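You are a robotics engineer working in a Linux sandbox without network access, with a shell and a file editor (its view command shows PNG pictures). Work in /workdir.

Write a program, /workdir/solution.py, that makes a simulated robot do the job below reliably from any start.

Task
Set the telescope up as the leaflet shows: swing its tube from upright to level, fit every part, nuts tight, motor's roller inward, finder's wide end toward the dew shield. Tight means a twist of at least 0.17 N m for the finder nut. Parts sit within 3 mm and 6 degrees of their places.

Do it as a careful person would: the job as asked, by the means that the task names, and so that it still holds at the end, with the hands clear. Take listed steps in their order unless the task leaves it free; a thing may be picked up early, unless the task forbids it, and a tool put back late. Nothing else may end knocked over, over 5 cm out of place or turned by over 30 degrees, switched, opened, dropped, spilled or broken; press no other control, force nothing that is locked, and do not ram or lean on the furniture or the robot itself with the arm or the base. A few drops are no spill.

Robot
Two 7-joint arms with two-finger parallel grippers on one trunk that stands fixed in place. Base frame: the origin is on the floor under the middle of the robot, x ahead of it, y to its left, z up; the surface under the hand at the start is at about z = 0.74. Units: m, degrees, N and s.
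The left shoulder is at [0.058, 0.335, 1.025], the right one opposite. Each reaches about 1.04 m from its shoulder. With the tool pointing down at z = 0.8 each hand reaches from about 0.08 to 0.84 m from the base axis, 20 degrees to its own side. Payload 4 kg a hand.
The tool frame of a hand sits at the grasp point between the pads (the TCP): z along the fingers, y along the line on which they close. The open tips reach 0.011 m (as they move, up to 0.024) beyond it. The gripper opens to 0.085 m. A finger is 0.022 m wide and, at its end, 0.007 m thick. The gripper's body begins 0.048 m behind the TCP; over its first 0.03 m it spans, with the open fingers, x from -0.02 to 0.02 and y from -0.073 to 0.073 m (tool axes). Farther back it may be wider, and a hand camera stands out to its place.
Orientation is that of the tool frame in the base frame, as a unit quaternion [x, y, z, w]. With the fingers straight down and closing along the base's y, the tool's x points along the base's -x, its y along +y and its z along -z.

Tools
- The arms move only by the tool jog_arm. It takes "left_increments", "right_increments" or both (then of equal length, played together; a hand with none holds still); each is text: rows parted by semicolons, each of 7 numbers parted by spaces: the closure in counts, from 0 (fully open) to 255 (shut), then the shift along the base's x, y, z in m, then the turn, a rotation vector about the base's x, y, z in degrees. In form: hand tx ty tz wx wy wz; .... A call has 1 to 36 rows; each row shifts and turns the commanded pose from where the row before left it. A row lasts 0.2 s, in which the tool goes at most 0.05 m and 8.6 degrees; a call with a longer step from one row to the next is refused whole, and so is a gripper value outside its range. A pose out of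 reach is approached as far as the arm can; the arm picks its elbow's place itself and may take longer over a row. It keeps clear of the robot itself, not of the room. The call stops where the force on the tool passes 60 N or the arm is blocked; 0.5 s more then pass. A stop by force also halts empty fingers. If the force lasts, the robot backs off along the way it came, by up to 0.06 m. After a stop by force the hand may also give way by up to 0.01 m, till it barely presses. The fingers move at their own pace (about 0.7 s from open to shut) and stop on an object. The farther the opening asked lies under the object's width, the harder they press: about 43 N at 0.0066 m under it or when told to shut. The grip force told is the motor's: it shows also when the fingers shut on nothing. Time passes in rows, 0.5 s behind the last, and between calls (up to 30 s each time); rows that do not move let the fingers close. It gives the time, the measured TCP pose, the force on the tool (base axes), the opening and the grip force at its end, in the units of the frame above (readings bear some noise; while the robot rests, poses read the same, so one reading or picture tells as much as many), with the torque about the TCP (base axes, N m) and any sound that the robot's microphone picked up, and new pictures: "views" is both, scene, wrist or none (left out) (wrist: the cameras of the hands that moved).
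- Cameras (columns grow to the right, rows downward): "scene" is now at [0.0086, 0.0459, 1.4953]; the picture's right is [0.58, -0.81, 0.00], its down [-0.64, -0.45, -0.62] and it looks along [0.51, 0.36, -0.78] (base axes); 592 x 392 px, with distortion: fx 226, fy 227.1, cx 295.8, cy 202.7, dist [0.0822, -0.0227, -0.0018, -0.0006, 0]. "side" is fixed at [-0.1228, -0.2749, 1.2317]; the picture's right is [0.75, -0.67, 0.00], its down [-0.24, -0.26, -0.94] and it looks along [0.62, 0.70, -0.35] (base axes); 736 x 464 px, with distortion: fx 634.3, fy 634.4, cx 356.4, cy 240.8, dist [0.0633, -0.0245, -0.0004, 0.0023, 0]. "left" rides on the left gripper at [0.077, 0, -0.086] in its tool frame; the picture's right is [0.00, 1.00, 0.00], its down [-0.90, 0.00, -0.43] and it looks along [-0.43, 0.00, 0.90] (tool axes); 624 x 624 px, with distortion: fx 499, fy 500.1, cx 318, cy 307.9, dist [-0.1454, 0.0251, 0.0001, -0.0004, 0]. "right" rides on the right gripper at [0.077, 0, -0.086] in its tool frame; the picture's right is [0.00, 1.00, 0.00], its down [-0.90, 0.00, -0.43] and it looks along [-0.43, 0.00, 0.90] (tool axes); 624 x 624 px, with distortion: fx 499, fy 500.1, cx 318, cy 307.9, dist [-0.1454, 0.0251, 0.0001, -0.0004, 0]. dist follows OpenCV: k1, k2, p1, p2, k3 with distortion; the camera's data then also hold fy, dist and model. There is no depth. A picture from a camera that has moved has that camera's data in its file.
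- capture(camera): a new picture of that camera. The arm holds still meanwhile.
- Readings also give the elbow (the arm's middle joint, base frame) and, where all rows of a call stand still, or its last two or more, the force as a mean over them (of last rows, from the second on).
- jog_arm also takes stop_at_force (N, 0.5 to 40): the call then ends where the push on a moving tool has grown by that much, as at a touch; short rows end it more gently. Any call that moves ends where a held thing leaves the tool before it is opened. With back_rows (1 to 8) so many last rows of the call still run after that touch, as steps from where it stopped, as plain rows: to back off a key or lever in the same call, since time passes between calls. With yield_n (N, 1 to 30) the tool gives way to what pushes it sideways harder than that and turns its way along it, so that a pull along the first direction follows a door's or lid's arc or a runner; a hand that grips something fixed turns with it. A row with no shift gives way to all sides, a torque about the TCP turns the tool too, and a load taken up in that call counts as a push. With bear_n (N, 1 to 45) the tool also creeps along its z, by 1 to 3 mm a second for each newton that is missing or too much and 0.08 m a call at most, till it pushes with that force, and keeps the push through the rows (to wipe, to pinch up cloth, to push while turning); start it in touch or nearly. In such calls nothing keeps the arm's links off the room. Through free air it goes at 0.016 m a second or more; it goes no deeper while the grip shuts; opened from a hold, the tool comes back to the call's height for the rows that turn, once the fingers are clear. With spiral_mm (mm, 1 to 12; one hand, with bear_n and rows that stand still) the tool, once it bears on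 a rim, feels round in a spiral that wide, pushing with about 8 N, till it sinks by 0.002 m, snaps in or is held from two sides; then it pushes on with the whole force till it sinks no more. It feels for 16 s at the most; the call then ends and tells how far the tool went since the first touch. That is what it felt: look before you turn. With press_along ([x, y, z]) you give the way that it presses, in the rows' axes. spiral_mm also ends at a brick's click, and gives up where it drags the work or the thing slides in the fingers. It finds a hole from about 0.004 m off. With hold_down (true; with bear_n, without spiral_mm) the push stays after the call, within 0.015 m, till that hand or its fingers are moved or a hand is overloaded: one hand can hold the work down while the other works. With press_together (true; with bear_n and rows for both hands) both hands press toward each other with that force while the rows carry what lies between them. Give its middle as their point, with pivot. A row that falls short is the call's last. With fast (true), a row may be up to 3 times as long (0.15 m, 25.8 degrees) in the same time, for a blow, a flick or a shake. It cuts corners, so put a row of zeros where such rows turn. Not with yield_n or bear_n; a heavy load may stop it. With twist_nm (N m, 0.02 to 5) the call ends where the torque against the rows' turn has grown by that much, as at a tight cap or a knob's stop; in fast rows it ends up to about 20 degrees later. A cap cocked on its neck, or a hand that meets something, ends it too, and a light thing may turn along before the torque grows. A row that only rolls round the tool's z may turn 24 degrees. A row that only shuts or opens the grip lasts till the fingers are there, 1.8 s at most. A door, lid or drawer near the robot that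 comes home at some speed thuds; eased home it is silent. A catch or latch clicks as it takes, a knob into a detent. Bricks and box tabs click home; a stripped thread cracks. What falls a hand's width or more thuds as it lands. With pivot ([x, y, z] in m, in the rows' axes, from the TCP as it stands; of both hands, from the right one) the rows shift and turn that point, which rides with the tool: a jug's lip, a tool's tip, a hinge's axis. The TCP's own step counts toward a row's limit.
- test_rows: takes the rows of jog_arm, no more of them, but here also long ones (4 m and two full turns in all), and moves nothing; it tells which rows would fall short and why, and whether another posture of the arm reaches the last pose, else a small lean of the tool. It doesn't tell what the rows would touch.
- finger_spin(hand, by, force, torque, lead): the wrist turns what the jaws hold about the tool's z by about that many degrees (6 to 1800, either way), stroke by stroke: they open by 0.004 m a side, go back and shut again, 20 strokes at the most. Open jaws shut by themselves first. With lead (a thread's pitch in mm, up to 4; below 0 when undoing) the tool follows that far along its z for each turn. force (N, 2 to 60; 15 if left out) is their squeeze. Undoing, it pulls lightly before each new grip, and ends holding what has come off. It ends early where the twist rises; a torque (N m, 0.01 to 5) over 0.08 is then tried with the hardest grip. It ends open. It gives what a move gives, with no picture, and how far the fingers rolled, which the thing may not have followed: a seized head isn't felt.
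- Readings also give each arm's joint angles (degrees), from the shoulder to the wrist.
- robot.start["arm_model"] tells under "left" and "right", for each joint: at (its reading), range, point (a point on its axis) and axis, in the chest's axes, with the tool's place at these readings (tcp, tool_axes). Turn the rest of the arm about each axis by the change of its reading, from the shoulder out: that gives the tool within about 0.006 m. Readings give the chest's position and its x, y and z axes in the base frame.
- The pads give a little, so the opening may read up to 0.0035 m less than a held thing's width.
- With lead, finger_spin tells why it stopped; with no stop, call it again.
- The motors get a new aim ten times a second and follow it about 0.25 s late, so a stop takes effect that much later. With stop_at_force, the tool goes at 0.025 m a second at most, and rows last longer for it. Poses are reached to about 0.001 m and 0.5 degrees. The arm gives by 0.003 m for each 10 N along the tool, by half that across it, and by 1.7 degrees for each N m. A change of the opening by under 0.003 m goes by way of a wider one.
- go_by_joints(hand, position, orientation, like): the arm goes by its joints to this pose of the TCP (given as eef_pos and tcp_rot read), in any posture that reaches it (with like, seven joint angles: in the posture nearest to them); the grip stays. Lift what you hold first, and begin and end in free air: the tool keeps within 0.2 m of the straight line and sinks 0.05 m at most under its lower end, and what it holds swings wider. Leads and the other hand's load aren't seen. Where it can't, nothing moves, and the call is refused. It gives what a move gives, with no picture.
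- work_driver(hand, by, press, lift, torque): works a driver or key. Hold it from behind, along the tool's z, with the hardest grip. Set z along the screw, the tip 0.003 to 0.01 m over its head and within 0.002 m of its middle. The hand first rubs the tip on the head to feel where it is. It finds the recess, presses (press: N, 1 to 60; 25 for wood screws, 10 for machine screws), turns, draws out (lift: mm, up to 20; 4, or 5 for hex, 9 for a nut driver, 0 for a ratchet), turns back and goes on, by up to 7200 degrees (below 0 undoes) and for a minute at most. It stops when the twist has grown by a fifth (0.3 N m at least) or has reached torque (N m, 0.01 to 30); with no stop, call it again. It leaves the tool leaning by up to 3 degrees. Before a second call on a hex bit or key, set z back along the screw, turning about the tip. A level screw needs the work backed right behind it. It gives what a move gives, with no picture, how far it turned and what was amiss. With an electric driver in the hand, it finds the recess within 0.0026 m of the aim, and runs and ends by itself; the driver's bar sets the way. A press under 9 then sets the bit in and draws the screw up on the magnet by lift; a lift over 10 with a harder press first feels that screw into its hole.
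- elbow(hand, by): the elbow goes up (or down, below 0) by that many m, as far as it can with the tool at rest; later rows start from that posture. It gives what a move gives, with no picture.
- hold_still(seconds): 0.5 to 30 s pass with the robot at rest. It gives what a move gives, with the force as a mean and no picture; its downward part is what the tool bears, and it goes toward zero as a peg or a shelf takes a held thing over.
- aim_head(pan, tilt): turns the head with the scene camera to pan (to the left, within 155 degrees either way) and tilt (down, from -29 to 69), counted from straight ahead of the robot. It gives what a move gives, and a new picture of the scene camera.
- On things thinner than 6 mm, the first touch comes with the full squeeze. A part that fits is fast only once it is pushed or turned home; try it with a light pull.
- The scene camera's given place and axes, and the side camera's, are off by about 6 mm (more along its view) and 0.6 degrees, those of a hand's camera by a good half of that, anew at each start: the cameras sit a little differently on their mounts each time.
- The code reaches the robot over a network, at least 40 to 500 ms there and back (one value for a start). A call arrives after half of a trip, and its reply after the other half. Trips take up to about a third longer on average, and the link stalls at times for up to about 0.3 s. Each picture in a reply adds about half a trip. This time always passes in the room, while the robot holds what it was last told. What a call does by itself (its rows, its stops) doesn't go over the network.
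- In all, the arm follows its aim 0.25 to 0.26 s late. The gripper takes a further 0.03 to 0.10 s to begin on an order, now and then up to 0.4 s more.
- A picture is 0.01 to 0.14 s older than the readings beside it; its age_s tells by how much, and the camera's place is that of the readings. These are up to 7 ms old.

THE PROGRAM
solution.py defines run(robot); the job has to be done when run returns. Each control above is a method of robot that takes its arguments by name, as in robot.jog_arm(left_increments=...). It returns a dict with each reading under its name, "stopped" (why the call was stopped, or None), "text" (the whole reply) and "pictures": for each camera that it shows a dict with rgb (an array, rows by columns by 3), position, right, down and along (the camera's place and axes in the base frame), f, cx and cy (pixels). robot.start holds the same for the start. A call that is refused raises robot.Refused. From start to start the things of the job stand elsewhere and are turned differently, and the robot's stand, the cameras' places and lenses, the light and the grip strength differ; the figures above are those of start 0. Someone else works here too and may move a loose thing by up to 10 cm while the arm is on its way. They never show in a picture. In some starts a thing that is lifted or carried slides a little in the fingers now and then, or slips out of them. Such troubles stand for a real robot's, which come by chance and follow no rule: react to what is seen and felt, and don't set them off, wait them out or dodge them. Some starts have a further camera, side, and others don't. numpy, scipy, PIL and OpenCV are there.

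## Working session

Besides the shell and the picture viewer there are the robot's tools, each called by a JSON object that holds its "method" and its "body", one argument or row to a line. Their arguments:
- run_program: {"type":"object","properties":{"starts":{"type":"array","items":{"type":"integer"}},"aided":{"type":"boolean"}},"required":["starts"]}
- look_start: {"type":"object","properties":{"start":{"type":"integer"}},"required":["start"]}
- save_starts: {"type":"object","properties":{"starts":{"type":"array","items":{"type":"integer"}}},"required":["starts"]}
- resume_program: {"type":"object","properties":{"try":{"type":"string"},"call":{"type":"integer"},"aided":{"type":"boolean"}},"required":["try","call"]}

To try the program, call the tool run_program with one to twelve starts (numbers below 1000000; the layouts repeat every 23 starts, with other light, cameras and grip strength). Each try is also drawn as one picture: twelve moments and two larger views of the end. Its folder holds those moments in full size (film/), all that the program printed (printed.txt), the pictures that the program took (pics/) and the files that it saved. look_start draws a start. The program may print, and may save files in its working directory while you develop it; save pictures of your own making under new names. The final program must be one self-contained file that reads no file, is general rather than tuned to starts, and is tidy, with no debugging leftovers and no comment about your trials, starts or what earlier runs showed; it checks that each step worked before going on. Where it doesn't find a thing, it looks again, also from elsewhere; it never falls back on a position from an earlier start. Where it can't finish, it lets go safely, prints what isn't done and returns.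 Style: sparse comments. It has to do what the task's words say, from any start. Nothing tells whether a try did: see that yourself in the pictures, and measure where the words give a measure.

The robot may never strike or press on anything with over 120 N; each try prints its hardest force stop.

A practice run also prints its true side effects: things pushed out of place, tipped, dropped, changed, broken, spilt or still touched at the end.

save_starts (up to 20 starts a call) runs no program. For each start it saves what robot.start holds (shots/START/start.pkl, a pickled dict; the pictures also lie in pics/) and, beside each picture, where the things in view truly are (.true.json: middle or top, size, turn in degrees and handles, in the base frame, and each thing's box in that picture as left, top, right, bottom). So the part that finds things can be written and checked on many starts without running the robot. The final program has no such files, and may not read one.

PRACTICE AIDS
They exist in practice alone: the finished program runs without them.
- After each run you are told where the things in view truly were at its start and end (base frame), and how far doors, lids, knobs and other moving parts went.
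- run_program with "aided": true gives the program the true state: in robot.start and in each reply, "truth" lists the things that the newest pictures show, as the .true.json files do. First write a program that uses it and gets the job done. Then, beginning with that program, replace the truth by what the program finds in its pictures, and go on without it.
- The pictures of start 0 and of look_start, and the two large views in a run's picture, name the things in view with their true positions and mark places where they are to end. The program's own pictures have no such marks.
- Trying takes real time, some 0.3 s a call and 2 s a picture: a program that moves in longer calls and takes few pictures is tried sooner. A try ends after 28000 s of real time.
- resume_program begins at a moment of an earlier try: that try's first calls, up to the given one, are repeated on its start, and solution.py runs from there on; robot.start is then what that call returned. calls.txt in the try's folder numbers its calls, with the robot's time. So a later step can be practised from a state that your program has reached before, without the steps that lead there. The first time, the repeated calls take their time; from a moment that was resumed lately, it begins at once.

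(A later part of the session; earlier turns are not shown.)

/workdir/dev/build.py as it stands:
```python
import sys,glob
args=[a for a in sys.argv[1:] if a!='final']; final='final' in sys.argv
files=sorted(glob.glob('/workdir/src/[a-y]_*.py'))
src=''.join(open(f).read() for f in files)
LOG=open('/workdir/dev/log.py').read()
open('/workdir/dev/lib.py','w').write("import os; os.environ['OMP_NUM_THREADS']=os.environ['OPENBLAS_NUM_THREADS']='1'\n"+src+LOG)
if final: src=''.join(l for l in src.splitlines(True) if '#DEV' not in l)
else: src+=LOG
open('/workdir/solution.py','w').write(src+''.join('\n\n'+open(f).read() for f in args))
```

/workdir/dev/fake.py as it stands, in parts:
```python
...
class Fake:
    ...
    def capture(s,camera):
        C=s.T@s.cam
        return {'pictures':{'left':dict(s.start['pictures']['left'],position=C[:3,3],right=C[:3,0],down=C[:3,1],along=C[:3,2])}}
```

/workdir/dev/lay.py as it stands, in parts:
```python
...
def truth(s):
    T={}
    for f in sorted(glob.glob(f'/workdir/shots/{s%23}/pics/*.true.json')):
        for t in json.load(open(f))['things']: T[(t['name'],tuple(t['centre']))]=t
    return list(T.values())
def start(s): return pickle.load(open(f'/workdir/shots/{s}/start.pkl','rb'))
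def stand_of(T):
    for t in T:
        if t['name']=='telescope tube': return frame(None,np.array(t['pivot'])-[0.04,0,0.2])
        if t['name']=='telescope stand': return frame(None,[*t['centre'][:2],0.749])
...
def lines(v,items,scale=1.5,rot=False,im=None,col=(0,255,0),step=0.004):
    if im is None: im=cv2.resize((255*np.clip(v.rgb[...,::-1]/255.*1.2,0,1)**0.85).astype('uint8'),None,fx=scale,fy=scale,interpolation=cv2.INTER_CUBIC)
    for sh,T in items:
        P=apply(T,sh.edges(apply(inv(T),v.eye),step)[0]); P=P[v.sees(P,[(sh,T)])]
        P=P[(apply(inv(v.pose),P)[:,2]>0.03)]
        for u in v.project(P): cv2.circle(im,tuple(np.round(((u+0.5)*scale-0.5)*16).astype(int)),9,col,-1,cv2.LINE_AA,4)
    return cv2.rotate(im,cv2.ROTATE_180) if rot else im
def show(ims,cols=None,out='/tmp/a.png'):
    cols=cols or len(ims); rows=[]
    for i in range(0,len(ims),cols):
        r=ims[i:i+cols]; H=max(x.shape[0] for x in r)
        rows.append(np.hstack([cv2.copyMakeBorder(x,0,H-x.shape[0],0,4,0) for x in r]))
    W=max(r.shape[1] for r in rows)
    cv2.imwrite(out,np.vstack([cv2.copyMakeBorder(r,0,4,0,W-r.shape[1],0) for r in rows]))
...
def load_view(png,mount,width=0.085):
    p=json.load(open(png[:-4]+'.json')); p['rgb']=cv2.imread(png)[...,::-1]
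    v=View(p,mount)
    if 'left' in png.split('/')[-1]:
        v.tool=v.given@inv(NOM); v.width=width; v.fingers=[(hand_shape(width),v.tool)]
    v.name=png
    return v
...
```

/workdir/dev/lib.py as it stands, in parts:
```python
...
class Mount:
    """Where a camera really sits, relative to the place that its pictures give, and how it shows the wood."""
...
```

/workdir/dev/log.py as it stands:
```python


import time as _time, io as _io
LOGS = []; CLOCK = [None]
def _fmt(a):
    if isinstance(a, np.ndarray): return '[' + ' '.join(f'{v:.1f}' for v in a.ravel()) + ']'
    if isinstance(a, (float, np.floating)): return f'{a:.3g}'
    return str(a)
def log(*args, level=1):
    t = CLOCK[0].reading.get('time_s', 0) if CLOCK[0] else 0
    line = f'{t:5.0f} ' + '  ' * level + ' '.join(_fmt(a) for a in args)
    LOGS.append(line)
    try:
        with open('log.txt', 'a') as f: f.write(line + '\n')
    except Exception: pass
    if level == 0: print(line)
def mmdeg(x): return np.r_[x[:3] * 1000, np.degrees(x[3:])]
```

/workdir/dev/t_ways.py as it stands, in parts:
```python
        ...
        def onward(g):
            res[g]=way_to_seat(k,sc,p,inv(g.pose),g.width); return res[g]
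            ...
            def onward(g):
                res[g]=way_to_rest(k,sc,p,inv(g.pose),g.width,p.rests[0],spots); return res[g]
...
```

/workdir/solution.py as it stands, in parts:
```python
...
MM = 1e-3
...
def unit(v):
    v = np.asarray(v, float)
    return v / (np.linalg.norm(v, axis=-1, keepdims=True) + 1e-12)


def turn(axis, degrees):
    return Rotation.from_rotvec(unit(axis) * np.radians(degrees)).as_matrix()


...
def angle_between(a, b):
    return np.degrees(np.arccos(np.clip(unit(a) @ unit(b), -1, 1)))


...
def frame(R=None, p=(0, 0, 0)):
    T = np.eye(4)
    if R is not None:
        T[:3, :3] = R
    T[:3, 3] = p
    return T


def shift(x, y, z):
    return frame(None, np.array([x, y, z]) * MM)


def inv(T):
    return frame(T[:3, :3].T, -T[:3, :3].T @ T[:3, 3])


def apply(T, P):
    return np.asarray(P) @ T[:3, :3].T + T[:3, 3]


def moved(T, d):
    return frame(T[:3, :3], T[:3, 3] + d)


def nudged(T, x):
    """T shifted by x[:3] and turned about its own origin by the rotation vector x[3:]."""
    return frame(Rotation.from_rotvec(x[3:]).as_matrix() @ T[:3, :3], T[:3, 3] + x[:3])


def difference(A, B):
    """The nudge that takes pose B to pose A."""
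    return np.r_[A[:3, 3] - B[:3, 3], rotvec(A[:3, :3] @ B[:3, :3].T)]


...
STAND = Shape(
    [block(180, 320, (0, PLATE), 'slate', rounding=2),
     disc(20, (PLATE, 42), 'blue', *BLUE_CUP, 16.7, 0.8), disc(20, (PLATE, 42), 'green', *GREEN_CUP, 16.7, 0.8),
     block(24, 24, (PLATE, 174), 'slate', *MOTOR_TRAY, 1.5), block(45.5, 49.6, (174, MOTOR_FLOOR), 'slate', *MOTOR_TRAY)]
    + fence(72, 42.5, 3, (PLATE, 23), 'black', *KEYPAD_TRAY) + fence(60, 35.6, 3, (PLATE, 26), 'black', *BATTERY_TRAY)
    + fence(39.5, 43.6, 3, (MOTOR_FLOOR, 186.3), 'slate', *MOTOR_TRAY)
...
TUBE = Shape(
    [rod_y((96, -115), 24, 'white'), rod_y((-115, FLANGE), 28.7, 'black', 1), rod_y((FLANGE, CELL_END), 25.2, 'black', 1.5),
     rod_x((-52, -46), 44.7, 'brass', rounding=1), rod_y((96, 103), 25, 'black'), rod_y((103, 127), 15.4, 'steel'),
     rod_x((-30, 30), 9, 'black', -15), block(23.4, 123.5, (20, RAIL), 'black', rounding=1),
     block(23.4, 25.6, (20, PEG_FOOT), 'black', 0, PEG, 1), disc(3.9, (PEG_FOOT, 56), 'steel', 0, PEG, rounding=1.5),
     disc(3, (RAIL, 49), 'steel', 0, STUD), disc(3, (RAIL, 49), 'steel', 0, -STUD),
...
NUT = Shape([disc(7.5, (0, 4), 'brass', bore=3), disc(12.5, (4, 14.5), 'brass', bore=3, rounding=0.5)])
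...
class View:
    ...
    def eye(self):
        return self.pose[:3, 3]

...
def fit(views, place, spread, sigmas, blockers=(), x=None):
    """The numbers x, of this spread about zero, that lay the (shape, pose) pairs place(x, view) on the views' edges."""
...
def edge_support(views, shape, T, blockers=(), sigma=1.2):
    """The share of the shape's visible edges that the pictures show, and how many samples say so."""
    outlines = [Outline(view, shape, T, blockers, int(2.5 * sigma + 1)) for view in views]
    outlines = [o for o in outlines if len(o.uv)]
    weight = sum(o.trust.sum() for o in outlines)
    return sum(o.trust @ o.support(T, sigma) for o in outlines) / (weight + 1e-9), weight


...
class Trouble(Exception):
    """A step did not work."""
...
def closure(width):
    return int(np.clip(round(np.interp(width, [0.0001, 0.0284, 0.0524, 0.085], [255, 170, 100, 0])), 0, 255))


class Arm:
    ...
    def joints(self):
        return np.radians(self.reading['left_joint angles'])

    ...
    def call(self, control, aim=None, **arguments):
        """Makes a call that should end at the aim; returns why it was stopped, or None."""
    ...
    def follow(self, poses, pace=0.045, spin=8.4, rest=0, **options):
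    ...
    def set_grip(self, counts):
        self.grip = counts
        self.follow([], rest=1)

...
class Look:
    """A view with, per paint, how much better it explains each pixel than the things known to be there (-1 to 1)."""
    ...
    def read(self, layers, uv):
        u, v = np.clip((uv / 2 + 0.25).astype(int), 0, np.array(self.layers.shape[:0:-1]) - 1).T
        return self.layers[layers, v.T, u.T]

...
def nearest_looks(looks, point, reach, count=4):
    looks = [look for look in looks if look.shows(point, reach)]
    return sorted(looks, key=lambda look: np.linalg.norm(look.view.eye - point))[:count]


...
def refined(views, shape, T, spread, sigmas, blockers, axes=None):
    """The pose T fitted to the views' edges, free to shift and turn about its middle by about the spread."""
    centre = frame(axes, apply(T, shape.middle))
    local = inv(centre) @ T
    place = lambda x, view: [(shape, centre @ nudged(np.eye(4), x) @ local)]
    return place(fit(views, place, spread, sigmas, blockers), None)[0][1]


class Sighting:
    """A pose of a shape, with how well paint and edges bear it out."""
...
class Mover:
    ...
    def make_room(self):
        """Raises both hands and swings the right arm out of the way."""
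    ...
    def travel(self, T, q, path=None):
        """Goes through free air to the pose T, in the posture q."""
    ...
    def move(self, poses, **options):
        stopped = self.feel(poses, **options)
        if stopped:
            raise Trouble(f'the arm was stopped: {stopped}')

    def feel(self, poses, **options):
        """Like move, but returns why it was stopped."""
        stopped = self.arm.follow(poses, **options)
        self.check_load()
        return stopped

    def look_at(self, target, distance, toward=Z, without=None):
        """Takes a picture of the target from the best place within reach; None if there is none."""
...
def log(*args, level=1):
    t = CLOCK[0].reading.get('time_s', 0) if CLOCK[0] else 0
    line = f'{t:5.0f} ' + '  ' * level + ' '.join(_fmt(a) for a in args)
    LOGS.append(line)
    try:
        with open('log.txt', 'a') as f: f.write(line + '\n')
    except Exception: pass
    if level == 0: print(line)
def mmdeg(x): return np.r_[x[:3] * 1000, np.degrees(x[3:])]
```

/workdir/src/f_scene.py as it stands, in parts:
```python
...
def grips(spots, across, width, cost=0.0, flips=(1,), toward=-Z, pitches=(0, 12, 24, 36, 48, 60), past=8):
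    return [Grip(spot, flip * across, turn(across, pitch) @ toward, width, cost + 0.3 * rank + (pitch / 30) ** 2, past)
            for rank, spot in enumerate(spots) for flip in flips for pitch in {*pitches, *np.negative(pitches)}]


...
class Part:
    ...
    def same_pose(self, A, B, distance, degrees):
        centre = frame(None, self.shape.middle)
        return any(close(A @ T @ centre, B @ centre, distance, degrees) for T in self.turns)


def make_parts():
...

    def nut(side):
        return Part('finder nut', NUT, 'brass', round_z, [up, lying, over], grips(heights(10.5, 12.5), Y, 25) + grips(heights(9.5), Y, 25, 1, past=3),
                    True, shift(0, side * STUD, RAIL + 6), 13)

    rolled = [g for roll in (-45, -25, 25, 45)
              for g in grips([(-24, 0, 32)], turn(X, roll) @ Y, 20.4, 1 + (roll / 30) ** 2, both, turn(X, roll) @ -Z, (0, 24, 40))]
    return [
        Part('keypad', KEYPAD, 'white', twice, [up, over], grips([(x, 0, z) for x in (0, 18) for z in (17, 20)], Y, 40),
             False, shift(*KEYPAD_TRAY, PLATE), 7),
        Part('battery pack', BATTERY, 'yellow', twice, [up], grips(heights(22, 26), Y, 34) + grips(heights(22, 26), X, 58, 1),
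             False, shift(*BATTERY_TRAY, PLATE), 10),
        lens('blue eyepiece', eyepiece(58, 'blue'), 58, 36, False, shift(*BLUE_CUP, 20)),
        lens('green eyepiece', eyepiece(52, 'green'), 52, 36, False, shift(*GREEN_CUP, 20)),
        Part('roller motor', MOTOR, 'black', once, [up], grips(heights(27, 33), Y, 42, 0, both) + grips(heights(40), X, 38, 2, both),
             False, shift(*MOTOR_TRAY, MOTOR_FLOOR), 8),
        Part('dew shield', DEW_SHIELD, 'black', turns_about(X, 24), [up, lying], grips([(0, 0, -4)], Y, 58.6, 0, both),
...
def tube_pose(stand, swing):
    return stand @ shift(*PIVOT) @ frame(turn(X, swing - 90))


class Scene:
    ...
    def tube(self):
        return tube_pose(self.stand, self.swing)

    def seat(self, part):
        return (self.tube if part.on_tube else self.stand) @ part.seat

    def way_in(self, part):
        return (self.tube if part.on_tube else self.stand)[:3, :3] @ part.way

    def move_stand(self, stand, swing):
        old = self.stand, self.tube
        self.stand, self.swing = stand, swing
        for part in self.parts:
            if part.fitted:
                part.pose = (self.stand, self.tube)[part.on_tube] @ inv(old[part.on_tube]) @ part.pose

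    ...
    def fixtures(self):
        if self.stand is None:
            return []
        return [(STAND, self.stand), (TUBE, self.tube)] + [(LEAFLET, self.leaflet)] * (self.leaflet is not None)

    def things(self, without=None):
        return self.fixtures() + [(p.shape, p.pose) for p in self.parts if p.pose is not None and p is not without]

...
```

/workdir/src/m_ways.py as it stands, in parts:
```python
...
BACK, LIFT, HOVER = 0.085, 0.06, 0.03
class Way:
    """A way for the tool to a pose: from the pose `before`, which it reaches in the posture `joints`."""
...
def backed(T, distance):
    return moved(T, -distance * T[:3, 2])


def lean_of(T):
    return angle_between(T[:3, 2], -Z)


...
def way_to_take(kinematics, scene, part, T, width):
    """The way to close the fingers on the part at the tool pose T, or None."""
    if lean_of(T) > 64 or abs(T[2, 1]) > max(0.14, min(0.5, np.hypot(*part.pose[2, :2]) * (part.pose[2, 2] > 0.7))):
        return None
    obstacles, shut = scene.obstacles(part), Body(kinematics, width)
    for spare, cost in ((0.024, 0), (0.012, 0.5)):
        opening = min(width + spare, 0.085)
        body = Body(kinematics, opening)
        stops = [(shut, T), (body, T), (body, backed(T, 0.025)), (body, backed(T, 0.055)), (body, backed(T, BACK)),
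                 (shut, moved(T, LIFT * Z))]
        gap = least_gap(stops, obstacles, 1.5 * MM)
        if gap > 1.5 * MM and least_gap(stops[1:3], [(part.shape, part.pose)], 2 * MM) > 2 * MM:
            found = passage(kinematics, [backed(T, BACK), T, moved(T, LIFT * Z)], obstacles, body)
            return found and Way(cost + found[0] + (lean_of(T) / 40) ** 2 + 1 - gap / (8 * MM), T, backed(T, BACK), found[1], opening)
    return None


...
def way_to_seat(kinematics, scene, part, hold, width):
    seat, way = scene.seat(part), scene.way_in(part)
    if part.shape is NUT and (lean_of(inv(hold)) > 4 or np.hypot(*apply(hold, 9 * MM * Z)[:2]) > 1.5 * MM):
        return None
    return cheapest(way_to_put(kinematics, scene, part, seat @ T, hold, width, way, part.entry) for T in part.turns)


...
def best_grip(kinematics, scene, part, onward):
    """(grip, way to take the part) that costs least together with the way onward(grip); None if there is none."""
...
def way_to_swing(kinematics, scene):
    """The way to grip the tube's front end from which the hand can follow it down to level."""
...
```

```bash
cd /workdir && python3 - <<'E'
p='/workdir/src/f_scene.py'; s=open(p).read()
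s=s.replace("grips([(x, 0, z) for x in (0, 18) for z in (17, 20)], Y, 40),","grips([(0, 0, 17), (18, 0, 21), (24, 0, 21)], Y, 40),")
open(p,'w').write(s)
p='/workdir/src/m_ways.py'; s=open(p).read()
s=s.replace("if lean_of(T) > 64 or abs(T[2, 1]) > max(0.14, min(0.5, np.hypot(*part.pose[2, :2]) * (part.pose[2, 2] > 0.7))):","if lean_of(T) > 64 or abs(T[2, 1]) > 0.72:")
s=s.replace("            return found and Way(cost + found[0] + (lean_of(T) / 40) ** 2 + 1 - gap / (8 * MM), T, backed(T, BACK), found[1], opening)\n",
"""            cost += (lean_of(T) / 40) ** 2 + 2 * abs(T[2, 1]) + 1 - gap / (8 * MM)
            return found and Way(cost + found[0], T, backed(T, BACK), found[1], opening)
""")
open(p,'w').write(s)
E
cat > src/p_hands.py <<'E'


# ---------------------------------------------------------------- taking and putting

SHUT = 255


class Held:
    def __init__(self, part, pose, width):
        self.part, self.pose, self.width = part, pose, width


class Handler(Seeker):
    def take(self, part, onward):
        """Picks the part up with a grip from which onward(hold, width) finds a way; False if there is no such grip."""
        for _ in range(5):
            best = best_grip(self.kinematics, self.scene, part, lambda grip: onward(inv(grip.pose), grip.width))
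            if best is None:
                return False
            (grip, way), planned = best, part.pose
            log('take', part.name, 'grip', grip.cost, 'way', way.cost, 'lean', lean_of(way.pose), 'q', np.degrees(way.joints))  #DEV
            self.arm.set_grip(closure(way.opening))
            self.travel(way.before, way.joints)
            in_part = inv(planned) @ way.pose
            if self.close_in(part, in_part):
                self.grasp(part, grip.width)
                return True
        raise Trouble(f'the hand did not get to the {part.name}')

    def close_in(self, part, in_part):
        """Brings the open fingers round the part; False if it turns out to lie elsewhere."""
        planned = part.pose
        if not self.confirm(part) or not part.same_pose(planned, part.pose, 6 * MM, 12):
            return False
        T = part.pose @ in_part
        self.move([backed(T, BACK)])
        touched = self.feel([T], stop_at_force=5)
        planned = part.pose
        if touched or not self.confirm(part, wander=False) or not part.same_pose(planned, part.pose, 5 * MM, 12):
            log('  not at the part', touched)  #DEV
            self.move([backed(self.arm.aim, BACK)])
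            self.confirm(part)
            return False
        sideways = (part.pose @ in_part)[:3, 3] - T[:3, 3]
        if np.linalg.norm(sideways[:2]) > 0.7 * MM:
            self.feel([moved(T, sideways * [1, 1, 0])], stop_at_force=5)
        return True

    def grasp(self, part, width):
        hold = inv(self.arm.aim) @ part.pose
        self.arm.set_grip(SHUT)
        log('  shut', self.arm.width * 1000, 'of', width * 1000, 'force', self.arm.force)  #DEV
        if not -5 * MM < self.arm.width - width < 3 * MM:
            self.let_go(width + 0.02)
            raise Trouble(f'the fingers did not close on the {part.name} as they should')
        self.held = Held(part, hold, self.arm.width)
        self.move([moved(self.arm.aim, 0.012 * Z)], pace=0.006)
        self.move([moved(self.arm.aim, (LIFT - 0.012) * Z)], pace=0.02)
        self.study_hold(self.arm.view())

    def let_go(self, opening):
        if self.held:
            self.held.part.pose, self.held = self.arm.tool @ self.held.pose, None
        self.arm.set_grip(closure(opening))
        self.move([backed(self.arm.aim, 0.03)], stop_at_force=8)
        self.move([backed(self.arm.aim, BACK - 0.03)], pace=0.03)

    def study_hold(self, view):
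        """Finds from the picture how the part sits in the fingers."""
        held, spread = self.held, [4 * MM, 0.6 * MM, 4 * MM, 0.02, 0.12, 0.02]
        shape, tool = held.part.shape, view.tool
        pose = refined([view], shape, tool @ held.pose, spread, (12, 8, 5, 3, 2, 1.5), [], tool[:3, :3])
        support = edge_support([view], shape, pose, sigma=2)[0]
        log('  hold', mmdeg(difference(inv(tool) @ pose, held.pose)), 'support', support)  #DEV
        held.pose = inv(tool) @ pose

    def bring(self, way):
        """Carries the held part to where the way begins."""
        self.travel(way.before, way.joints)
        view = self.arm.view()
        self.study_hold(view)
        return view

    def set_down(self, way):
        part, goal = self.held.part, way.pose @ self.held.pose
        self.bring(way)
        T = goal @ inv(self.held.pose)
        self.move([moved(T, 0.015 * Z)], pace=0.02)
        self.feel([moved(T, -4 * MM * Z)], stop_at_force=4)
        self.let_go(way.opening)
        self.confirm(part)

    def line_up(self, way):
        """Holds the part just before its seat; returns the tool's pose for the seated part."""
        part, scene = self.held.part, self.scene
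        own = inv(scene.seat(part)) @ way.pose @ self.held.pose
        self.study_stand([self.bring(way)])
        T = scene.seat(part) @ own @ inv(self.held.pose)
        self.move([moved(T, -scene.way_in(part) * (part.entry + 0.012))], pace=0.02)
        view = self.arm.view()
        self.study_hold(view)
        self.study_stand([view])
        return scene.seat(part) @ own @ inv(self.held.pose)

    def insert(self, way):
        part = self.held.part
        T, inward = self.line_up(way), self.scene.way_in(part)
        lacking = lambda: (T[:3, 3] - self.arm.tool[:3, 3]) @ inward
        self.move([moved(T, -inward * (part.entry + 0.008))], stop_at_force=5)
        touched = self.feel([moved(T, inward * 4 * MM)], pace=0.003, stop_at_force=5)
        log('  in: lacking', lacking() * 1000, touched, 'force', self.arm.force, 'off', mmdeg(difference(self.arm.tool, T)))  #DEV
        if lacking() > 2.5 * MM:
            self.arm.call('jog_arm', left_increments=';'.join([f'{SHUT} 0 0 0 0 0 0'] * 4), bear_n=10, spiral_mm=3, press_along=inward.tolist())
            log('  spiral: lacking', lacking() * 1000, 'force', self.arm.force, 'off', mmdeg(difference(self.arm.tool, T)), self.arm.reading['text'][:400])  #DEV
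        self.let_go(way.opening)
E
cat > src/n_seek.py <<'E'


# ---------------------------------------------------------------- keeping track of things

class Seeker(Mover):
    def blockers(self, without=None):
        if not self.held:
            return self.scene.things(without)
        return self.scene.things(self.held.part) + [(self.held.part.shape, self.arm.tool @ self.held.pose)]

    def calibrate(self, views):
        """Fits the stand and the camera's mount together."""
        scene, mount = self.scene, self.arm.mount

        def place(x, view):
            stand = view.pose @ inv(view.pose @ nudged(np.eye(4), x[5:])) @ nudged(scene.stand, np.r_[x[:3], 0, 0, x[3]])
            return [(STAND, stand), (TUBE, tube_pose(stand, scene.swing + x[4]))]

        x = fit(views, place, [0.01, 0.01, 0.005, 0.05, 2] + [0.004] * 3 + [0.008] * 3, (8, 5, 3, 2, 1.3, 1))
        mount.pose = mount.pose @ nudged(np.eye(4), x[5:])
        scene.move_stand(nudged(scene.stand, np.r_[x[:3], 0, 0, x[3]]), scene.swing + x[4])
        scene.ground = scene.stand
        log('calibrated', x * 1000)  #DEV

    def study_stand(self, views):
        scene = self.scene

        def place(x, view):
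            stand = nudged(scene.stand, np.r_[x[:3], 0, 0, x[3]])
            return [(STAND, stand), (TUBE, tube_pose(stand, scene.swing + x[4]))]

        others = [thing for thing in self.blockers() if thing[0] not in (STAND, TUBE)]
        x = fit(views, place, [3 * MM, 3 * MM, 0.1 * MM, 0.01, 1], (8, 5, 3, 2, 1.5), others)
        scene.move_stand(nudged(scene.stand, np.r_[x[:3], 0, 0, x[3]]), scene.swing + x[4])
        log('  stand', x * [1000, 1000, 1000, 57.3, 1], 'swing', scene.swing, 'support', *[edge_support(views, *thing, self.blockers(), 2)[0] for thing in scene.fixtures()[:2]])  #DEV

    def confirm(self, part, wander=True):
        view = self.arm.view()
        before = part.pose
        part.pose = refined([view], part.shape, part.pose, [4 * MM, 4 * MM, 0.5 * MM, 0.02, 0.02, 0.1], (12, 8, 5, 3, 2, 1.5), self.scene.things(part))
        log('  confirm', mmdeg(difference(part.pose, before)), edge_support([view], part.shape, part.pose, self.scene.things(part), 2)[0])  #DEV
        return True
E
cat > src/r_job.py <<'E'


# ---------------------------------------------------------------- the job

class Job(Handler):
    def swing_tube(self):
        scene, arm = self.scene, self.arm
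        way = way_to_swing(self.kinematics, scene)
        if way is None:
            raise Trouble('the tube is out of reach')
        in_tube = inv(scene.tube) @ way.pose
        log('swing', way.cost, in_tube[:3, 2], in_tube[:3, 1])  #DEV
        arm.set_grip(closure(way.opening))
        self.travel(way.before, way.joints)
        self.study_stand([arm.view()])
        self.move([backed(scene.tube @ in_tube, 0.06)])
        self.move([scene.tube @ in_tube], stop_at_force=6)
        arm.set_grip(SHUT)
        log('  shut', arm.width * 1000, arm.force)  #DEV
        for swing in [*range(10, 81, 10), 84, 87, 89, 90, 91, 92, 93]:
            stopped = arm.follow([tube_pose(scene.stand, (swing + scene.swing) / 2) @ in_tube, tube_pose(scene.stand, swing) @ in_tube], rest=2, stop_at_force=12)
            scene.swing = swing
            log('  arc', swing, arm.force @ scene.tube[:3, :3], np.array(arm.reading['left_torque']) * 10, stopped, arm.reading.get('sound'))  #DEV
            if stopped:
                break
        scene.swing = 90
        self.let_go(way.opening)
        self.study_stand([arm.view()])

    def screw_on(self, way):
        part, arm = self.held.part, self.arm
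        T, inward = self.line_up(way), self.scene.way_in(part)
        lacking = lambda: (T[:3, 3] - arm.tool[:3, 3]) @ inward
        log('  hold', self.held.pose[:3, 3] * 1000, lean_of(self.held.pose))  #DEV
        self.move([moved(T, -inward * (part.entry + 0.008))], stop_at_force=5)
        touched = self.feel([T], pace=0.003, stop_at_force=3)
        log('  on: lacking', lacking() * 1000, touched, 'force', arm.force, 'off', mmdeg(difference(arm.tool, T)))  #DEV
        arm.view()
        for _ in range(5):
            arm.call('finger_spin', hand='left', by=1080, lead=1.0, torque=0.25)
            log('  spin: lacking', lacking() * 1000, 'force', arm.force, np.degrees(arm.joints[6:]), arm.reading['text'][:900])  #DEV
            view = arm.view()
            part.pose = refined([view], NUT, arm.tool @ self.held.pose, [MM, MM, 4 * MM, 0.03, 0.03, 0.01], (12, 8, 5, 3, 2, 1.5), self.scene.things(part))
            log('  nut at', mmdeg(difference(part.pose, self.scene.seat(part))))  #DEV
            if arm.reading['stopped']:
                break
        self.let_go(way.opening)

    def fit_part(self, part):
        kinematics, scene = self.kinematics, self.scene
        to_seat = lambda hold, width: way_to_seat(kinematics, scene, part, hold, width)
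        if not self.take(part, to_seat):
            raise Trouble('no grip')
        way = to_seat(self.held.pose, self.held.width + MM)
        if way is None:
            raise Trouble('no way')
        (self.screw_on if part.shape is NUT else self.insert)(way)
        view = self.arm.view()
        part.pose = refined([view], part.shape, part.pose, [2 * MM] * 3 + [0.03] * 3, (12, 8, 5, 3, 2, 1.5), scene.things(part))
        part.fitted = True
        self.study_stand([view])
        log(part.name, 'seated', (part.middle - apply(scene.seat(part), part.shape.middle)) * 1000, angle_between(part.pose[:3, 2], scene.seat(part)[:3, 2]), edge_support([view], part.shape, part.pose, scene.things(part), 2)[0], level=0)  #DEV
E
cat > dev/run_aid.py <<'E'
def run(robot):
    job = Job(robot); arm, scene = job.arm, job.scene; CLOCK[0] = arm
    T = list(robot.start['truth'])
    for t in T:
        if t['name'] == 'telescope tube': stand = frame(None, np.array(t['pivot']) - [0.04, 0, 0.2])
    job.make_room()
    scene.stand = scene.ground = stand; scene.leaflet = stand @ shift(268, 343, -9)
    seen = {}
    def note():
        for t in robot.capture(camera='scene').get('truth', []) + T: seen.setdefault((t['name'], tuple(np.round(t['centre'], 2))), t)
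    note(); T = list(seen.values())
    for p in scene.parts:
        t = next((t for t in T if t['name'] == p.name), None)
        T.remove(t)
        R = turn(Z, 90) if p.name == 'dew shield' else turn(Z, t['yaw'] + 90 * (p.name in ('keypad', 'battery pack', 'roller motor')))
        p.pose = frame(R, np.array(t['centre']) - R @ p.shape.middle)
    P = lambda *p: apply(stand, np.array(p) * MM)
    views = [job.look_at(t, d, unit(w)) for t, d, w in ((P(-30, -50, 50), 0.33, (-0.4, -0.6, 1)), (P(-110, -110, 0), 0.45, Z), (P(-110, 330, 0), 0.45, Z), (P(130, 100, 0), 0.45, Z), (P(-20, 50, 90), 0.33, (-0.45, 0.7, 1)))]
    views = [v for v in views if v]
    job.calibrate(views)
    for p in scene.parts:
        if p.name in ('roller motor', 'finder scope'):
            c = [refined(views, p.shape, frame(turn(Z, a) @ p.pose[:3, :3], p.middle - turn(Z, a) @ p.pose[:3, :3] @ p.shape.middle), [3 * MM] * 3 + [.01, .01, .1], (4, 2, 1), []) for a in (0, 90, 180, 270)]
            L = nearest_looks([Look(v, scene.things(p)) for v in views], p.middle, p.shape.reach)
            if L: p.pose = max(c, key=lambda T: Sighting(L, p.shape, T).score)
    for i, p in enumerate(scene.parts):
        try:
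            if i == 4: job.swing_tube()
            job.fit_part(p)
        except Trouble as e:
            log(p.name, 'TROUBLE', e, level=0)
            if job.held: break
E
python3 dev/build.py dev/run_aid.py && python3 -c "import ast;ast.parse(open('solution.py').read())"; grep -n "def run" solution.py
```

```text
1554:def run(robot):
```

{"method": "run_program", "body": {
  "starts": [16],
  "aided": true
}}

```text
start 16: the program ran to its end; ended at 267 s after 132 calls; force stops 0; side effects: scope shield is still touched; picture: runs/010_start16/film.png
truly, at the start (base frame, m): roller motor middle [0.385, 0.919, 0.761], turned -27.0 degrees; battery pack middle [0.409, 0.765, 0.766], turned -85.0 degrees; keypad middle [0.303, 0.63, 0.76], turned -81.0 degrees; blue eyepiece middle [0.302, 0.326, 0.778], turned -21.0 degrees; green eyepiece middle [0.34, 0.51, 0.775], turned -65.0 degrees; red eyepiece middle [0.473, 0.269, 0.782], turned 168.0 degrees; barlow lens middle [0.682, 0.267, 0.77], turned -86.0 degrees; counterweight middle [0.318, 0.423, 0.76], turned -25.0 degrees; dew shield middle [0.57, 0.775, 0.781], turned -1.0 degrees; finder bracket middle [0.387, 0.718, 0.764], turned -1.0 degrees; finder scope middle [0.656, 0.504, 0.763], turned -81.0 degrees; finder nut middle [0.406, 0.315, 0.756], turned -22.0 degrees; finder nut middle [0.697, 0.154, 0.747], turned -164.0 degrees; telescope tube middle [0.537, 0.512, 0.956], turned to -0.0 degrees (shut 0.0, open 90.0); yellow lead middle [0.613, 0.052, 0.743]; telescope stand middle [0.5, 0.51, 0.857], turned -90.0 degrees
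truly, at the end (base frame, m): roller motor middle [0.468, 0.563, 0.949], turned -90.0 degrees; battery pack middle [0.452, 0.638, 0.784], turned -89.0 degrees; keypad middle [0.303, 0.63, 0.76], turned -81.0 degrees; blue eyepiece middle [0.452, 0.44, 0.798], turned 150.0 degrees; green eyepiece middle [0.318, 0.554, 0.768], turned 128.0 degrees; red eyepiece middle [0.473, 0.269, 0.782], turned 168.0 degrees; barlow lens middle [0.682, 0.267, 0.77], turned -86.0 degrees; counterweight middle [0.318, 0.423, 0.76], turned -25.0 degrees; dew shield middle [0.57, 0.774, 0.842], turned 0.0 degrees; finder bracket middle [0.387, 0.718, 0.764], turned -1.0 degrees; finder scope middle [0.656, 0.504, 0.763], turned -81.0 degrees; finder nut middle [0.406, 0.315, 0.756], turned -22.0 degrees; finder nut middle [0.697, 0.154, 0.747], turned -164.0 degrees; telescope leaflet middle [0.81, 0.847, 0.873], turned -98.0 degrees; telescope stand middle [0.5, 0.51, 0.857], turned -90.0 degrees; telescope tube middle [0.537, 0.503, 0.951], turned to 90.0 degrees (shut 0.0, open 90.0)
truly, parts that move: telescope tube turns from 0 (shut) to 90 (open) degrees: -0 at the start, -0 to 90 on the way, 90 at the end
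   35 keypad TROUBLE no grip
   90 battery pack seated [-0.8 2.1 2.6] 0.811 0.791
  133 blue eyepiece seated [-2.0 0.5 0.4] 1.65 0.684
  153 green eyepiece TROUBLE the green eyepiece slipped out of the fingers
  243 roller motor seated [0.3 0.4 0.6] 1.05 0.657
  267 dew shield TROUBLE there is no free way
```

```bash
cd /workdir && ls runs/010_start16 && cat runs/010_start16/log.txt | cut -c1-420
```

```text
calls.txt
film
film.png
log.txt
pics
printed.txt
solution.py
   14     pic 1 w 0.0854
   23     pic 2 w 0.0854
   26     pic 3 w 0.0854
   29     pic 4 w 0.0854
   35     pic 5 w 0.0854
   35   calibrated [0.5 -0.3 1.4 0.9 41.5 1.4 -0.3 -8.9 2.5 -3.4 5.8]
   35 keypad TROUBLE no grip
   35   take battery pack grip 1.46 way 0.331 lean 12 q [-56.7 51.4 0.0 60.0 -7.6 78.1 -36.1]
   48     pic 6 w 0.0824
   48     confirm [0.4 0.6 0.1 0.2 -0.1 -0.1] 0.88
   54     pic 7 w 0.0824
   54     confirm [-0.2 -0.0 0.5 -0.0 0.4 0.0] 0.804
   56     shut 58.1 of 58 force [0.1 -0.1 2.6]
   58     pic 8 w 0.0581
   58     hold [1.7 0.8 -1.3 -0.1 2.6 0.5] support 0.797
   62     pic 9 w 0.0581
   62     hold [0.7 0.1 -0.6 0.2 0.3 -0.2] support 0.812
   62     stand [0.1 0.1 0.0 -0.0 0.0] swing 0.0415 support 0.691 0
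   64     pic 10 w 0.0581
   64     hold [0.1 -0.1 -0.2 -0.0 -0.3 -0.1] support 0.81
   64     stand [0.1 -0.1 0.0 -0.0 0.0] swing 0.0415 support 0.666 0
   68     in: lacking 2.79 stopped in row 8 (left hand): the force on the tool changed by as much as was asked; the commanded pose now lies on the row's line, as far along as the tool got force [0.2 0.3 0.4] off [-0.3 1.5 2.8 0.2 -0.1 -0.1]
   85     spiral: lacking 2.39 force [-1.6 -2.6 7.0] off [-0.6 1.6 2.4 1.0 0.3 1.1] time_s: 85.0
left_eef_pos: [0.4516, 0.6408, 0.8039]
left_tcp_rot: [0.694, 0.71, -0.083, 0.085]
left_wrist_force: [-1.6, -2.6, 7.0]
left_mean force: [0.3, -0.65, 6.51]
left_torque: [0.15, -0.16, -0.71]
left_width: 0.0581
left_gripper_force: 35.8
left_joint angles: [-44.0, 47.3, 1.1, 83.5, -12.4, 59.3, -39.1]
left_elbow: [0.2801, 0.5507, 1.3077]
right_eef_pos: [0.5205, -0.5497, 1.1898]
right_tcp_rot
   90     pic 11 w 0.069
   90     stand [-0.2 -0.1 0.0 0.0 -0.3] swing -0.293 support 0.717 0.718
   90 battery pack seated [-0.8 2.1 2.6] 0.811 0.791
   90   take blue eyepiece grip 0.16 way 0.27 lean 12 q [2.1 16.6 0.0 122.2 1.0 53.2 3.3]
  102     pic 12 w 0.059
  102     confirm [1.0 -0.6 0.2 -0.1 0.1 0.0] 0.751
  107     pic 13 w 0.059
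  107     confirm [0.7 -0.4 0.9 -0.0 -0.5 -0.0] 0.719
  109     shut 36.7 of 36 force [0.3 0.2 0.8]
  112     pic 14 w 0.0367
  112     hold [-1.3 -1.1 0.2 0.1 -2.1 -0.0] support 0.57
  122     pic 15 w 0.0367
  122     hold [0.5 -0.1 0.2 -0.0 1.3 0.0] support 0.68
  122     stand [-1.0 0.6 -0.0 -0.0 0.0] swing -0.293 support 0.694 0
  124     pic 16 w 0.0367
  124     hold [0.1 0.0 -0.1 -0.1 0.1 0.0] support 0.697
  124     stand [0.2 0.0 -0.1 0.0 0.0] swing -0.293 support 0.669 0
  128     in: lacking -0.0545 stopped in row 12 (left hand): the force on the tool changed by as much as was asked; the commanded pose now lies on the row's line, as far along as the tool got force [-0.3 1.5 0.0] off [-0.5 0.7 -0.1 -0.1 -0.1 0.0]
  133     pic 17 w 0.0471
  133     stand [-0.3 0.7 0.0 -0.1 -0.1] swing -0.418 support 0.707 0.723
  133 blue eyepiece seated [-2.0 0.5 0.4] 1.65 0.684
  133   take green eyepiece grip 0 way 0.0264 lean 0.000115 q [-32.9 16.9 0.0 121.0 -0.0 42.2 -97.0]
  140     pic 18 w 0.0591
  140     confirm [-0.3 0.7 0.1 -0.0 0.1 -0.0] 0.787
  145     pic 19 w 0.0591
  145     confirm [-0.1 0.2 0.9 -0.1 -0.1 -0.0] 0.661
  147     shut 36.4 of 36 force [-0.2 0.0 0.8]
  150     pic 20 w 0.0364
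  150     hold [5.2 0.6 -1.8 0.1 -3.1 0.0] support 0.48
  153 green eyepiece TROUBLE the green eyepiece slipped out of the fingers
  153   swing 1.25 [0.4 0.7 -0.6] [-0.9 0.0 -0.5]
  169     pic 21 w 0.0746
  169     stand [0.0 -1.1 -0.0 0.0 0.3] swing -0.0911 support 0.668 0.698
  176     shut 50.5 [4.0 3.5 1.3]
  178     arc 10 [0.1 2.3 1.7] [-1.6 3.7 3.3] None None
  180     arc 20 [1.3 1.0 2.2] [-0.6 -2.8 7.9] None None
  182     arc 30 [3.4 2.0 3.7] [-0.4 -1.5 6.3] None None
  184     arc 40 [3.8 3.0 3.1] [-0.7 -5.2 5.8] None None
  187     arc 50 [2.8 2.1 3.4] [-2.3 7.7 5.9] None None
  189     arc 60 [0.5 2.4 2.9] [-1.8 3.3 5.8] None None
  191     arc 70 [1.9 5.0 2.0] [-1.3 -4.1 5.2] None None
  194     arc 80 [1.0 6.0 0.9] [0.3 -11.2 0.7] None None
  195     arc 84 [0.5 1.6 2.5] [-2.9 2.5 10.2] None None
  197     arc 87 [-1.3 3.3 2.0] [-1.1 -7.0 3.4] None None
  198     arc 89 [0.0 1.5 -0.2] [-1.3 -11.7 -0.8] None None
  200     arc 90 [-1.9 -0.1 2.2] [-0.9 -2.7 3.0] None None
  201     arc 91 [0.5 2.1 -0.1] [-2.1 -11.0 -1.0] None None
  203     arc 92 [-0.1 2.8 3.6] [-1.7 -10.9 -1.2] None None
  204     arc 93 [0.1 1.9 -0.4] [0.4 -7.5 -3.2] stopped in row 3 (left hand): the force on the tool changed by as much as was asked; the commanded pose now lies on the row's line, as far along as the tool got None
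  209     pic 22 w 0.0739
  209     stand [0.6 -2.0 -0.2 -0.2 0.1] swing 90.1 support 0.77 0.645
  209   take roller motor grip 0 way 0.00928 lean 0.243 q [-60.9 58.4 0.0 44.2 0.2 77.2 -2.3]
  217     pic 23 w 0.0659
  217     confirm [0.2 -0.1 0.1 -0.9 0.6 0.1] 0.66
  223     pic 24 w 0.0659
  223     confirm [0.1 0.2 0.5 0.7 -0.8 -0.0] 0.687
  226     shut 41.9 of 42 force [0.2 -0.6 -0.8]
  228     pic 25 w 0.0419
  228     hold [1.9 0.6 1.0 0.3 0.1 -0.0] support 0.696
  233     pic 26 w 0.0419
  233     hold [0.1 -0.1 -0.2 0.2 -0.1 -0.0] support 0.778
  233     stand [0.8 1.6 0.0 0.2 -0.1] swing 90 support 0.68 0.695
  235     pic 27 w 0.0419
  235     hold [0.1 0.0 -0.1 0.0 -0.1 0.0] support 0.756
  235     stand [-0.1 0.0 0.0 -0.0 0.5] swing 90.5 support 0.669 0.71
  239     in: lacking 0.272 stopped in row 7 (left hand): the force on the tool changed by as much as was asked; the commanded pose now lies on the row's line, as far along as the tool got force [-0.6 -0.5 -2.8] off [-0.3 0.4 0.3 -0.0 0.2 -0.2]
  243     pic 28 w 0.0528
  243     stand [0.2 -0.2 -0.0 -0.0 -0.8] swing 89.7 support 0.678 0.733
  243 roller motor seated [0.3 0.4 0.6] 1.05 0.657
  243   take dew shield grip 0 way 0.00254 lean 0.000115 q [-41.2 60.6 0.0 38.3 -0.0 81.1 -48.8]
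  255     pic 29 w 0.0827
  255     confirm [0.3 -0.4 0.5 -0.5 -0.0 -0.0] 0.782
  261     pic 30 w 0.0826
  261     confirm [-0.0 1.0 1.5 0.7 -0.0 0.0] 0.746
  264     shut 58.2 of 58.6 force [0.0 0.6 0.8]
  267     pic 31 w 0.0582
  267     hold [0.0 3.0 1.3 0.0 0.1 0.2] support 0.77
  267 dew shield TROUBLE there is no free way
```

View /workdir/runs/010_start16/film.png

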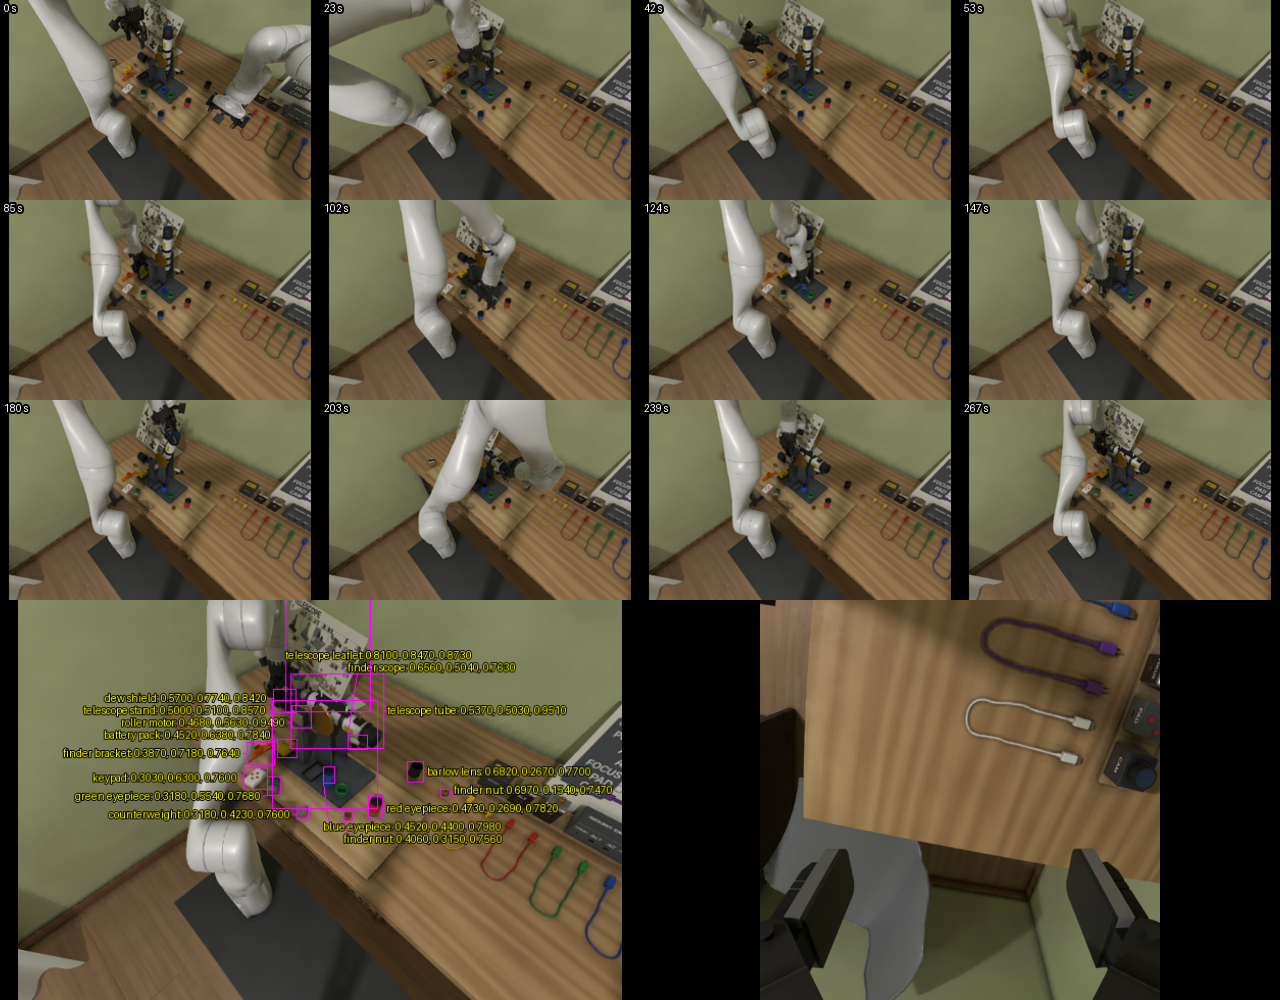

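```bash
cd /workdir/dev && sed -i "s/v.tool=v.given@inv(NOM); v.width=width; v.fingers/v.tool=v.given@inv(NOM); v.fingers/" lay.py && cat >> lay.py <<'E'
def log_views(folder,mount):
    import re
    W=[float(l.split()[-1]) for l in open(folder+'/log.txt') if re.search(r'\bpic \d+ w',l)]
    F=sorted(glob.glob(folder+'/pics/*_left.png'))
    F=F[len(F)-len(W):] if len(F)>len(W) else F
    return [None]+[load_view(f,mount,w) for f,w in zip(F,W)]
E
ls ../runs/010_start16/pics | head -8; ls ../runs/010_start16/pics/*_left.png | wc -l; cat > /tmp/t.py <<'E'
import sys; sys.path.insert(0,'/workdir/dev')
from lay import *
np.set_printoptions(suppress=True,linewidth=160)
m=Mount(); V=log_views('/workdir/runs/010_start16',m); G=stand_of(truth(16))
for i,v in enumerate(V[1:],1): v.swing=0 if i<22 else 90
def cal(vs):
    m.pose=np.eye(4)
    def place(x,view):
        S=nudged(G,np.r_[x[:3],0,0,x[3]]); C=view.pose@inv(view.given@nudged(np.eye(4),x[5:]))
        return [(STAND,C@S),(TUBE,C@tube_pose(S,view.swing+x[4]))]
    x=fit(vs,place,[.01,.01,.005,.05,.1]+[.004]*3+[.008]*3,(8,5,3,2,1.3,1)); print(np.round(x*1000,1)); return x
for sel in ([1,2,3,4,5],[1,2,3,4,5,11,17,21],[1,2,3,4,5,9,10,11,15,16,17,21,22,26,27,28]):
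    x=cal([V[i] for i in sel])
m.pose=nudged(np.eye(4),x[5:]); S0=nudged(G,np.r_[x[:3],0,0,x[3]])
for i in (1,5,9,10,11,15,16,17,21,22,26,27,28):
    y=fit([V[i]],lambda y,v:[(STAND,nudged(S0,np.r_[y[:3],0,0,y[3]])),(TUBE,tube_pose(nudged(S0,np.r_[y[:3],0,0,y[3]]),v.swing))],[.003,.003,.0001,.01],(5,3,2,1.5))
    print(i,np.round(y*1000,1),end=' | ')
rm=lambda i:lines(V[i],[(STAND,S0),(TUBE,tube_pose(S0,V[i].swing))]+V[i].fingers,1.0)
show([rm(i) for i in (10,16,20,22,27,31)],3)
E
rm -f /tmp/a.png; python3 /tmp/t.py
```

```text
000_left.json
000_left.png
000_right.json
000_right.png
000_scene.json
000_scene.png
000_side.json
000_side.png
32
[ 0.5 -0.2  1.4  0.9 22.7  1.4 -0.3 -8.9  2.5 -3.3  5.8]
[ -0.1  -0.    1.1   0.6 -18.5   0.7  -0.3  -8.5   1.6  -2.8   5.6]
[ 0.2 -0.3  0.8  0.   5.4  0.9 -0.2 -8.1  2.1 -2.9  6. ]
1 [ 0.1  0.3 -0.   0.1] | 5 [ 0.2 -0.1 -0.   0.6] | 9 [ 0.  -0.5  0.   0.9] | 10 [ 0.1 -0.7  0.   0.9] | 11 [-0.1 -0.8  0.   0.5] | 15 [-0.1 -0.1 -0.   0.4] | 16 [ 0.1 -0.  -0.   0.6] | 17 [-0.2  0.7  0.  -0.7] | 21 [-0.5  0.3 -0.  -0.1] | 22 [ 0.1 -0.1 -0.1 -2.5] | 26 [ 0.1  0.2 -0.   0.3] | 27 [-0.1 -0.   0.  -0.1] | 28 [ 0.1  0.  -0.  -0.6] | 
```

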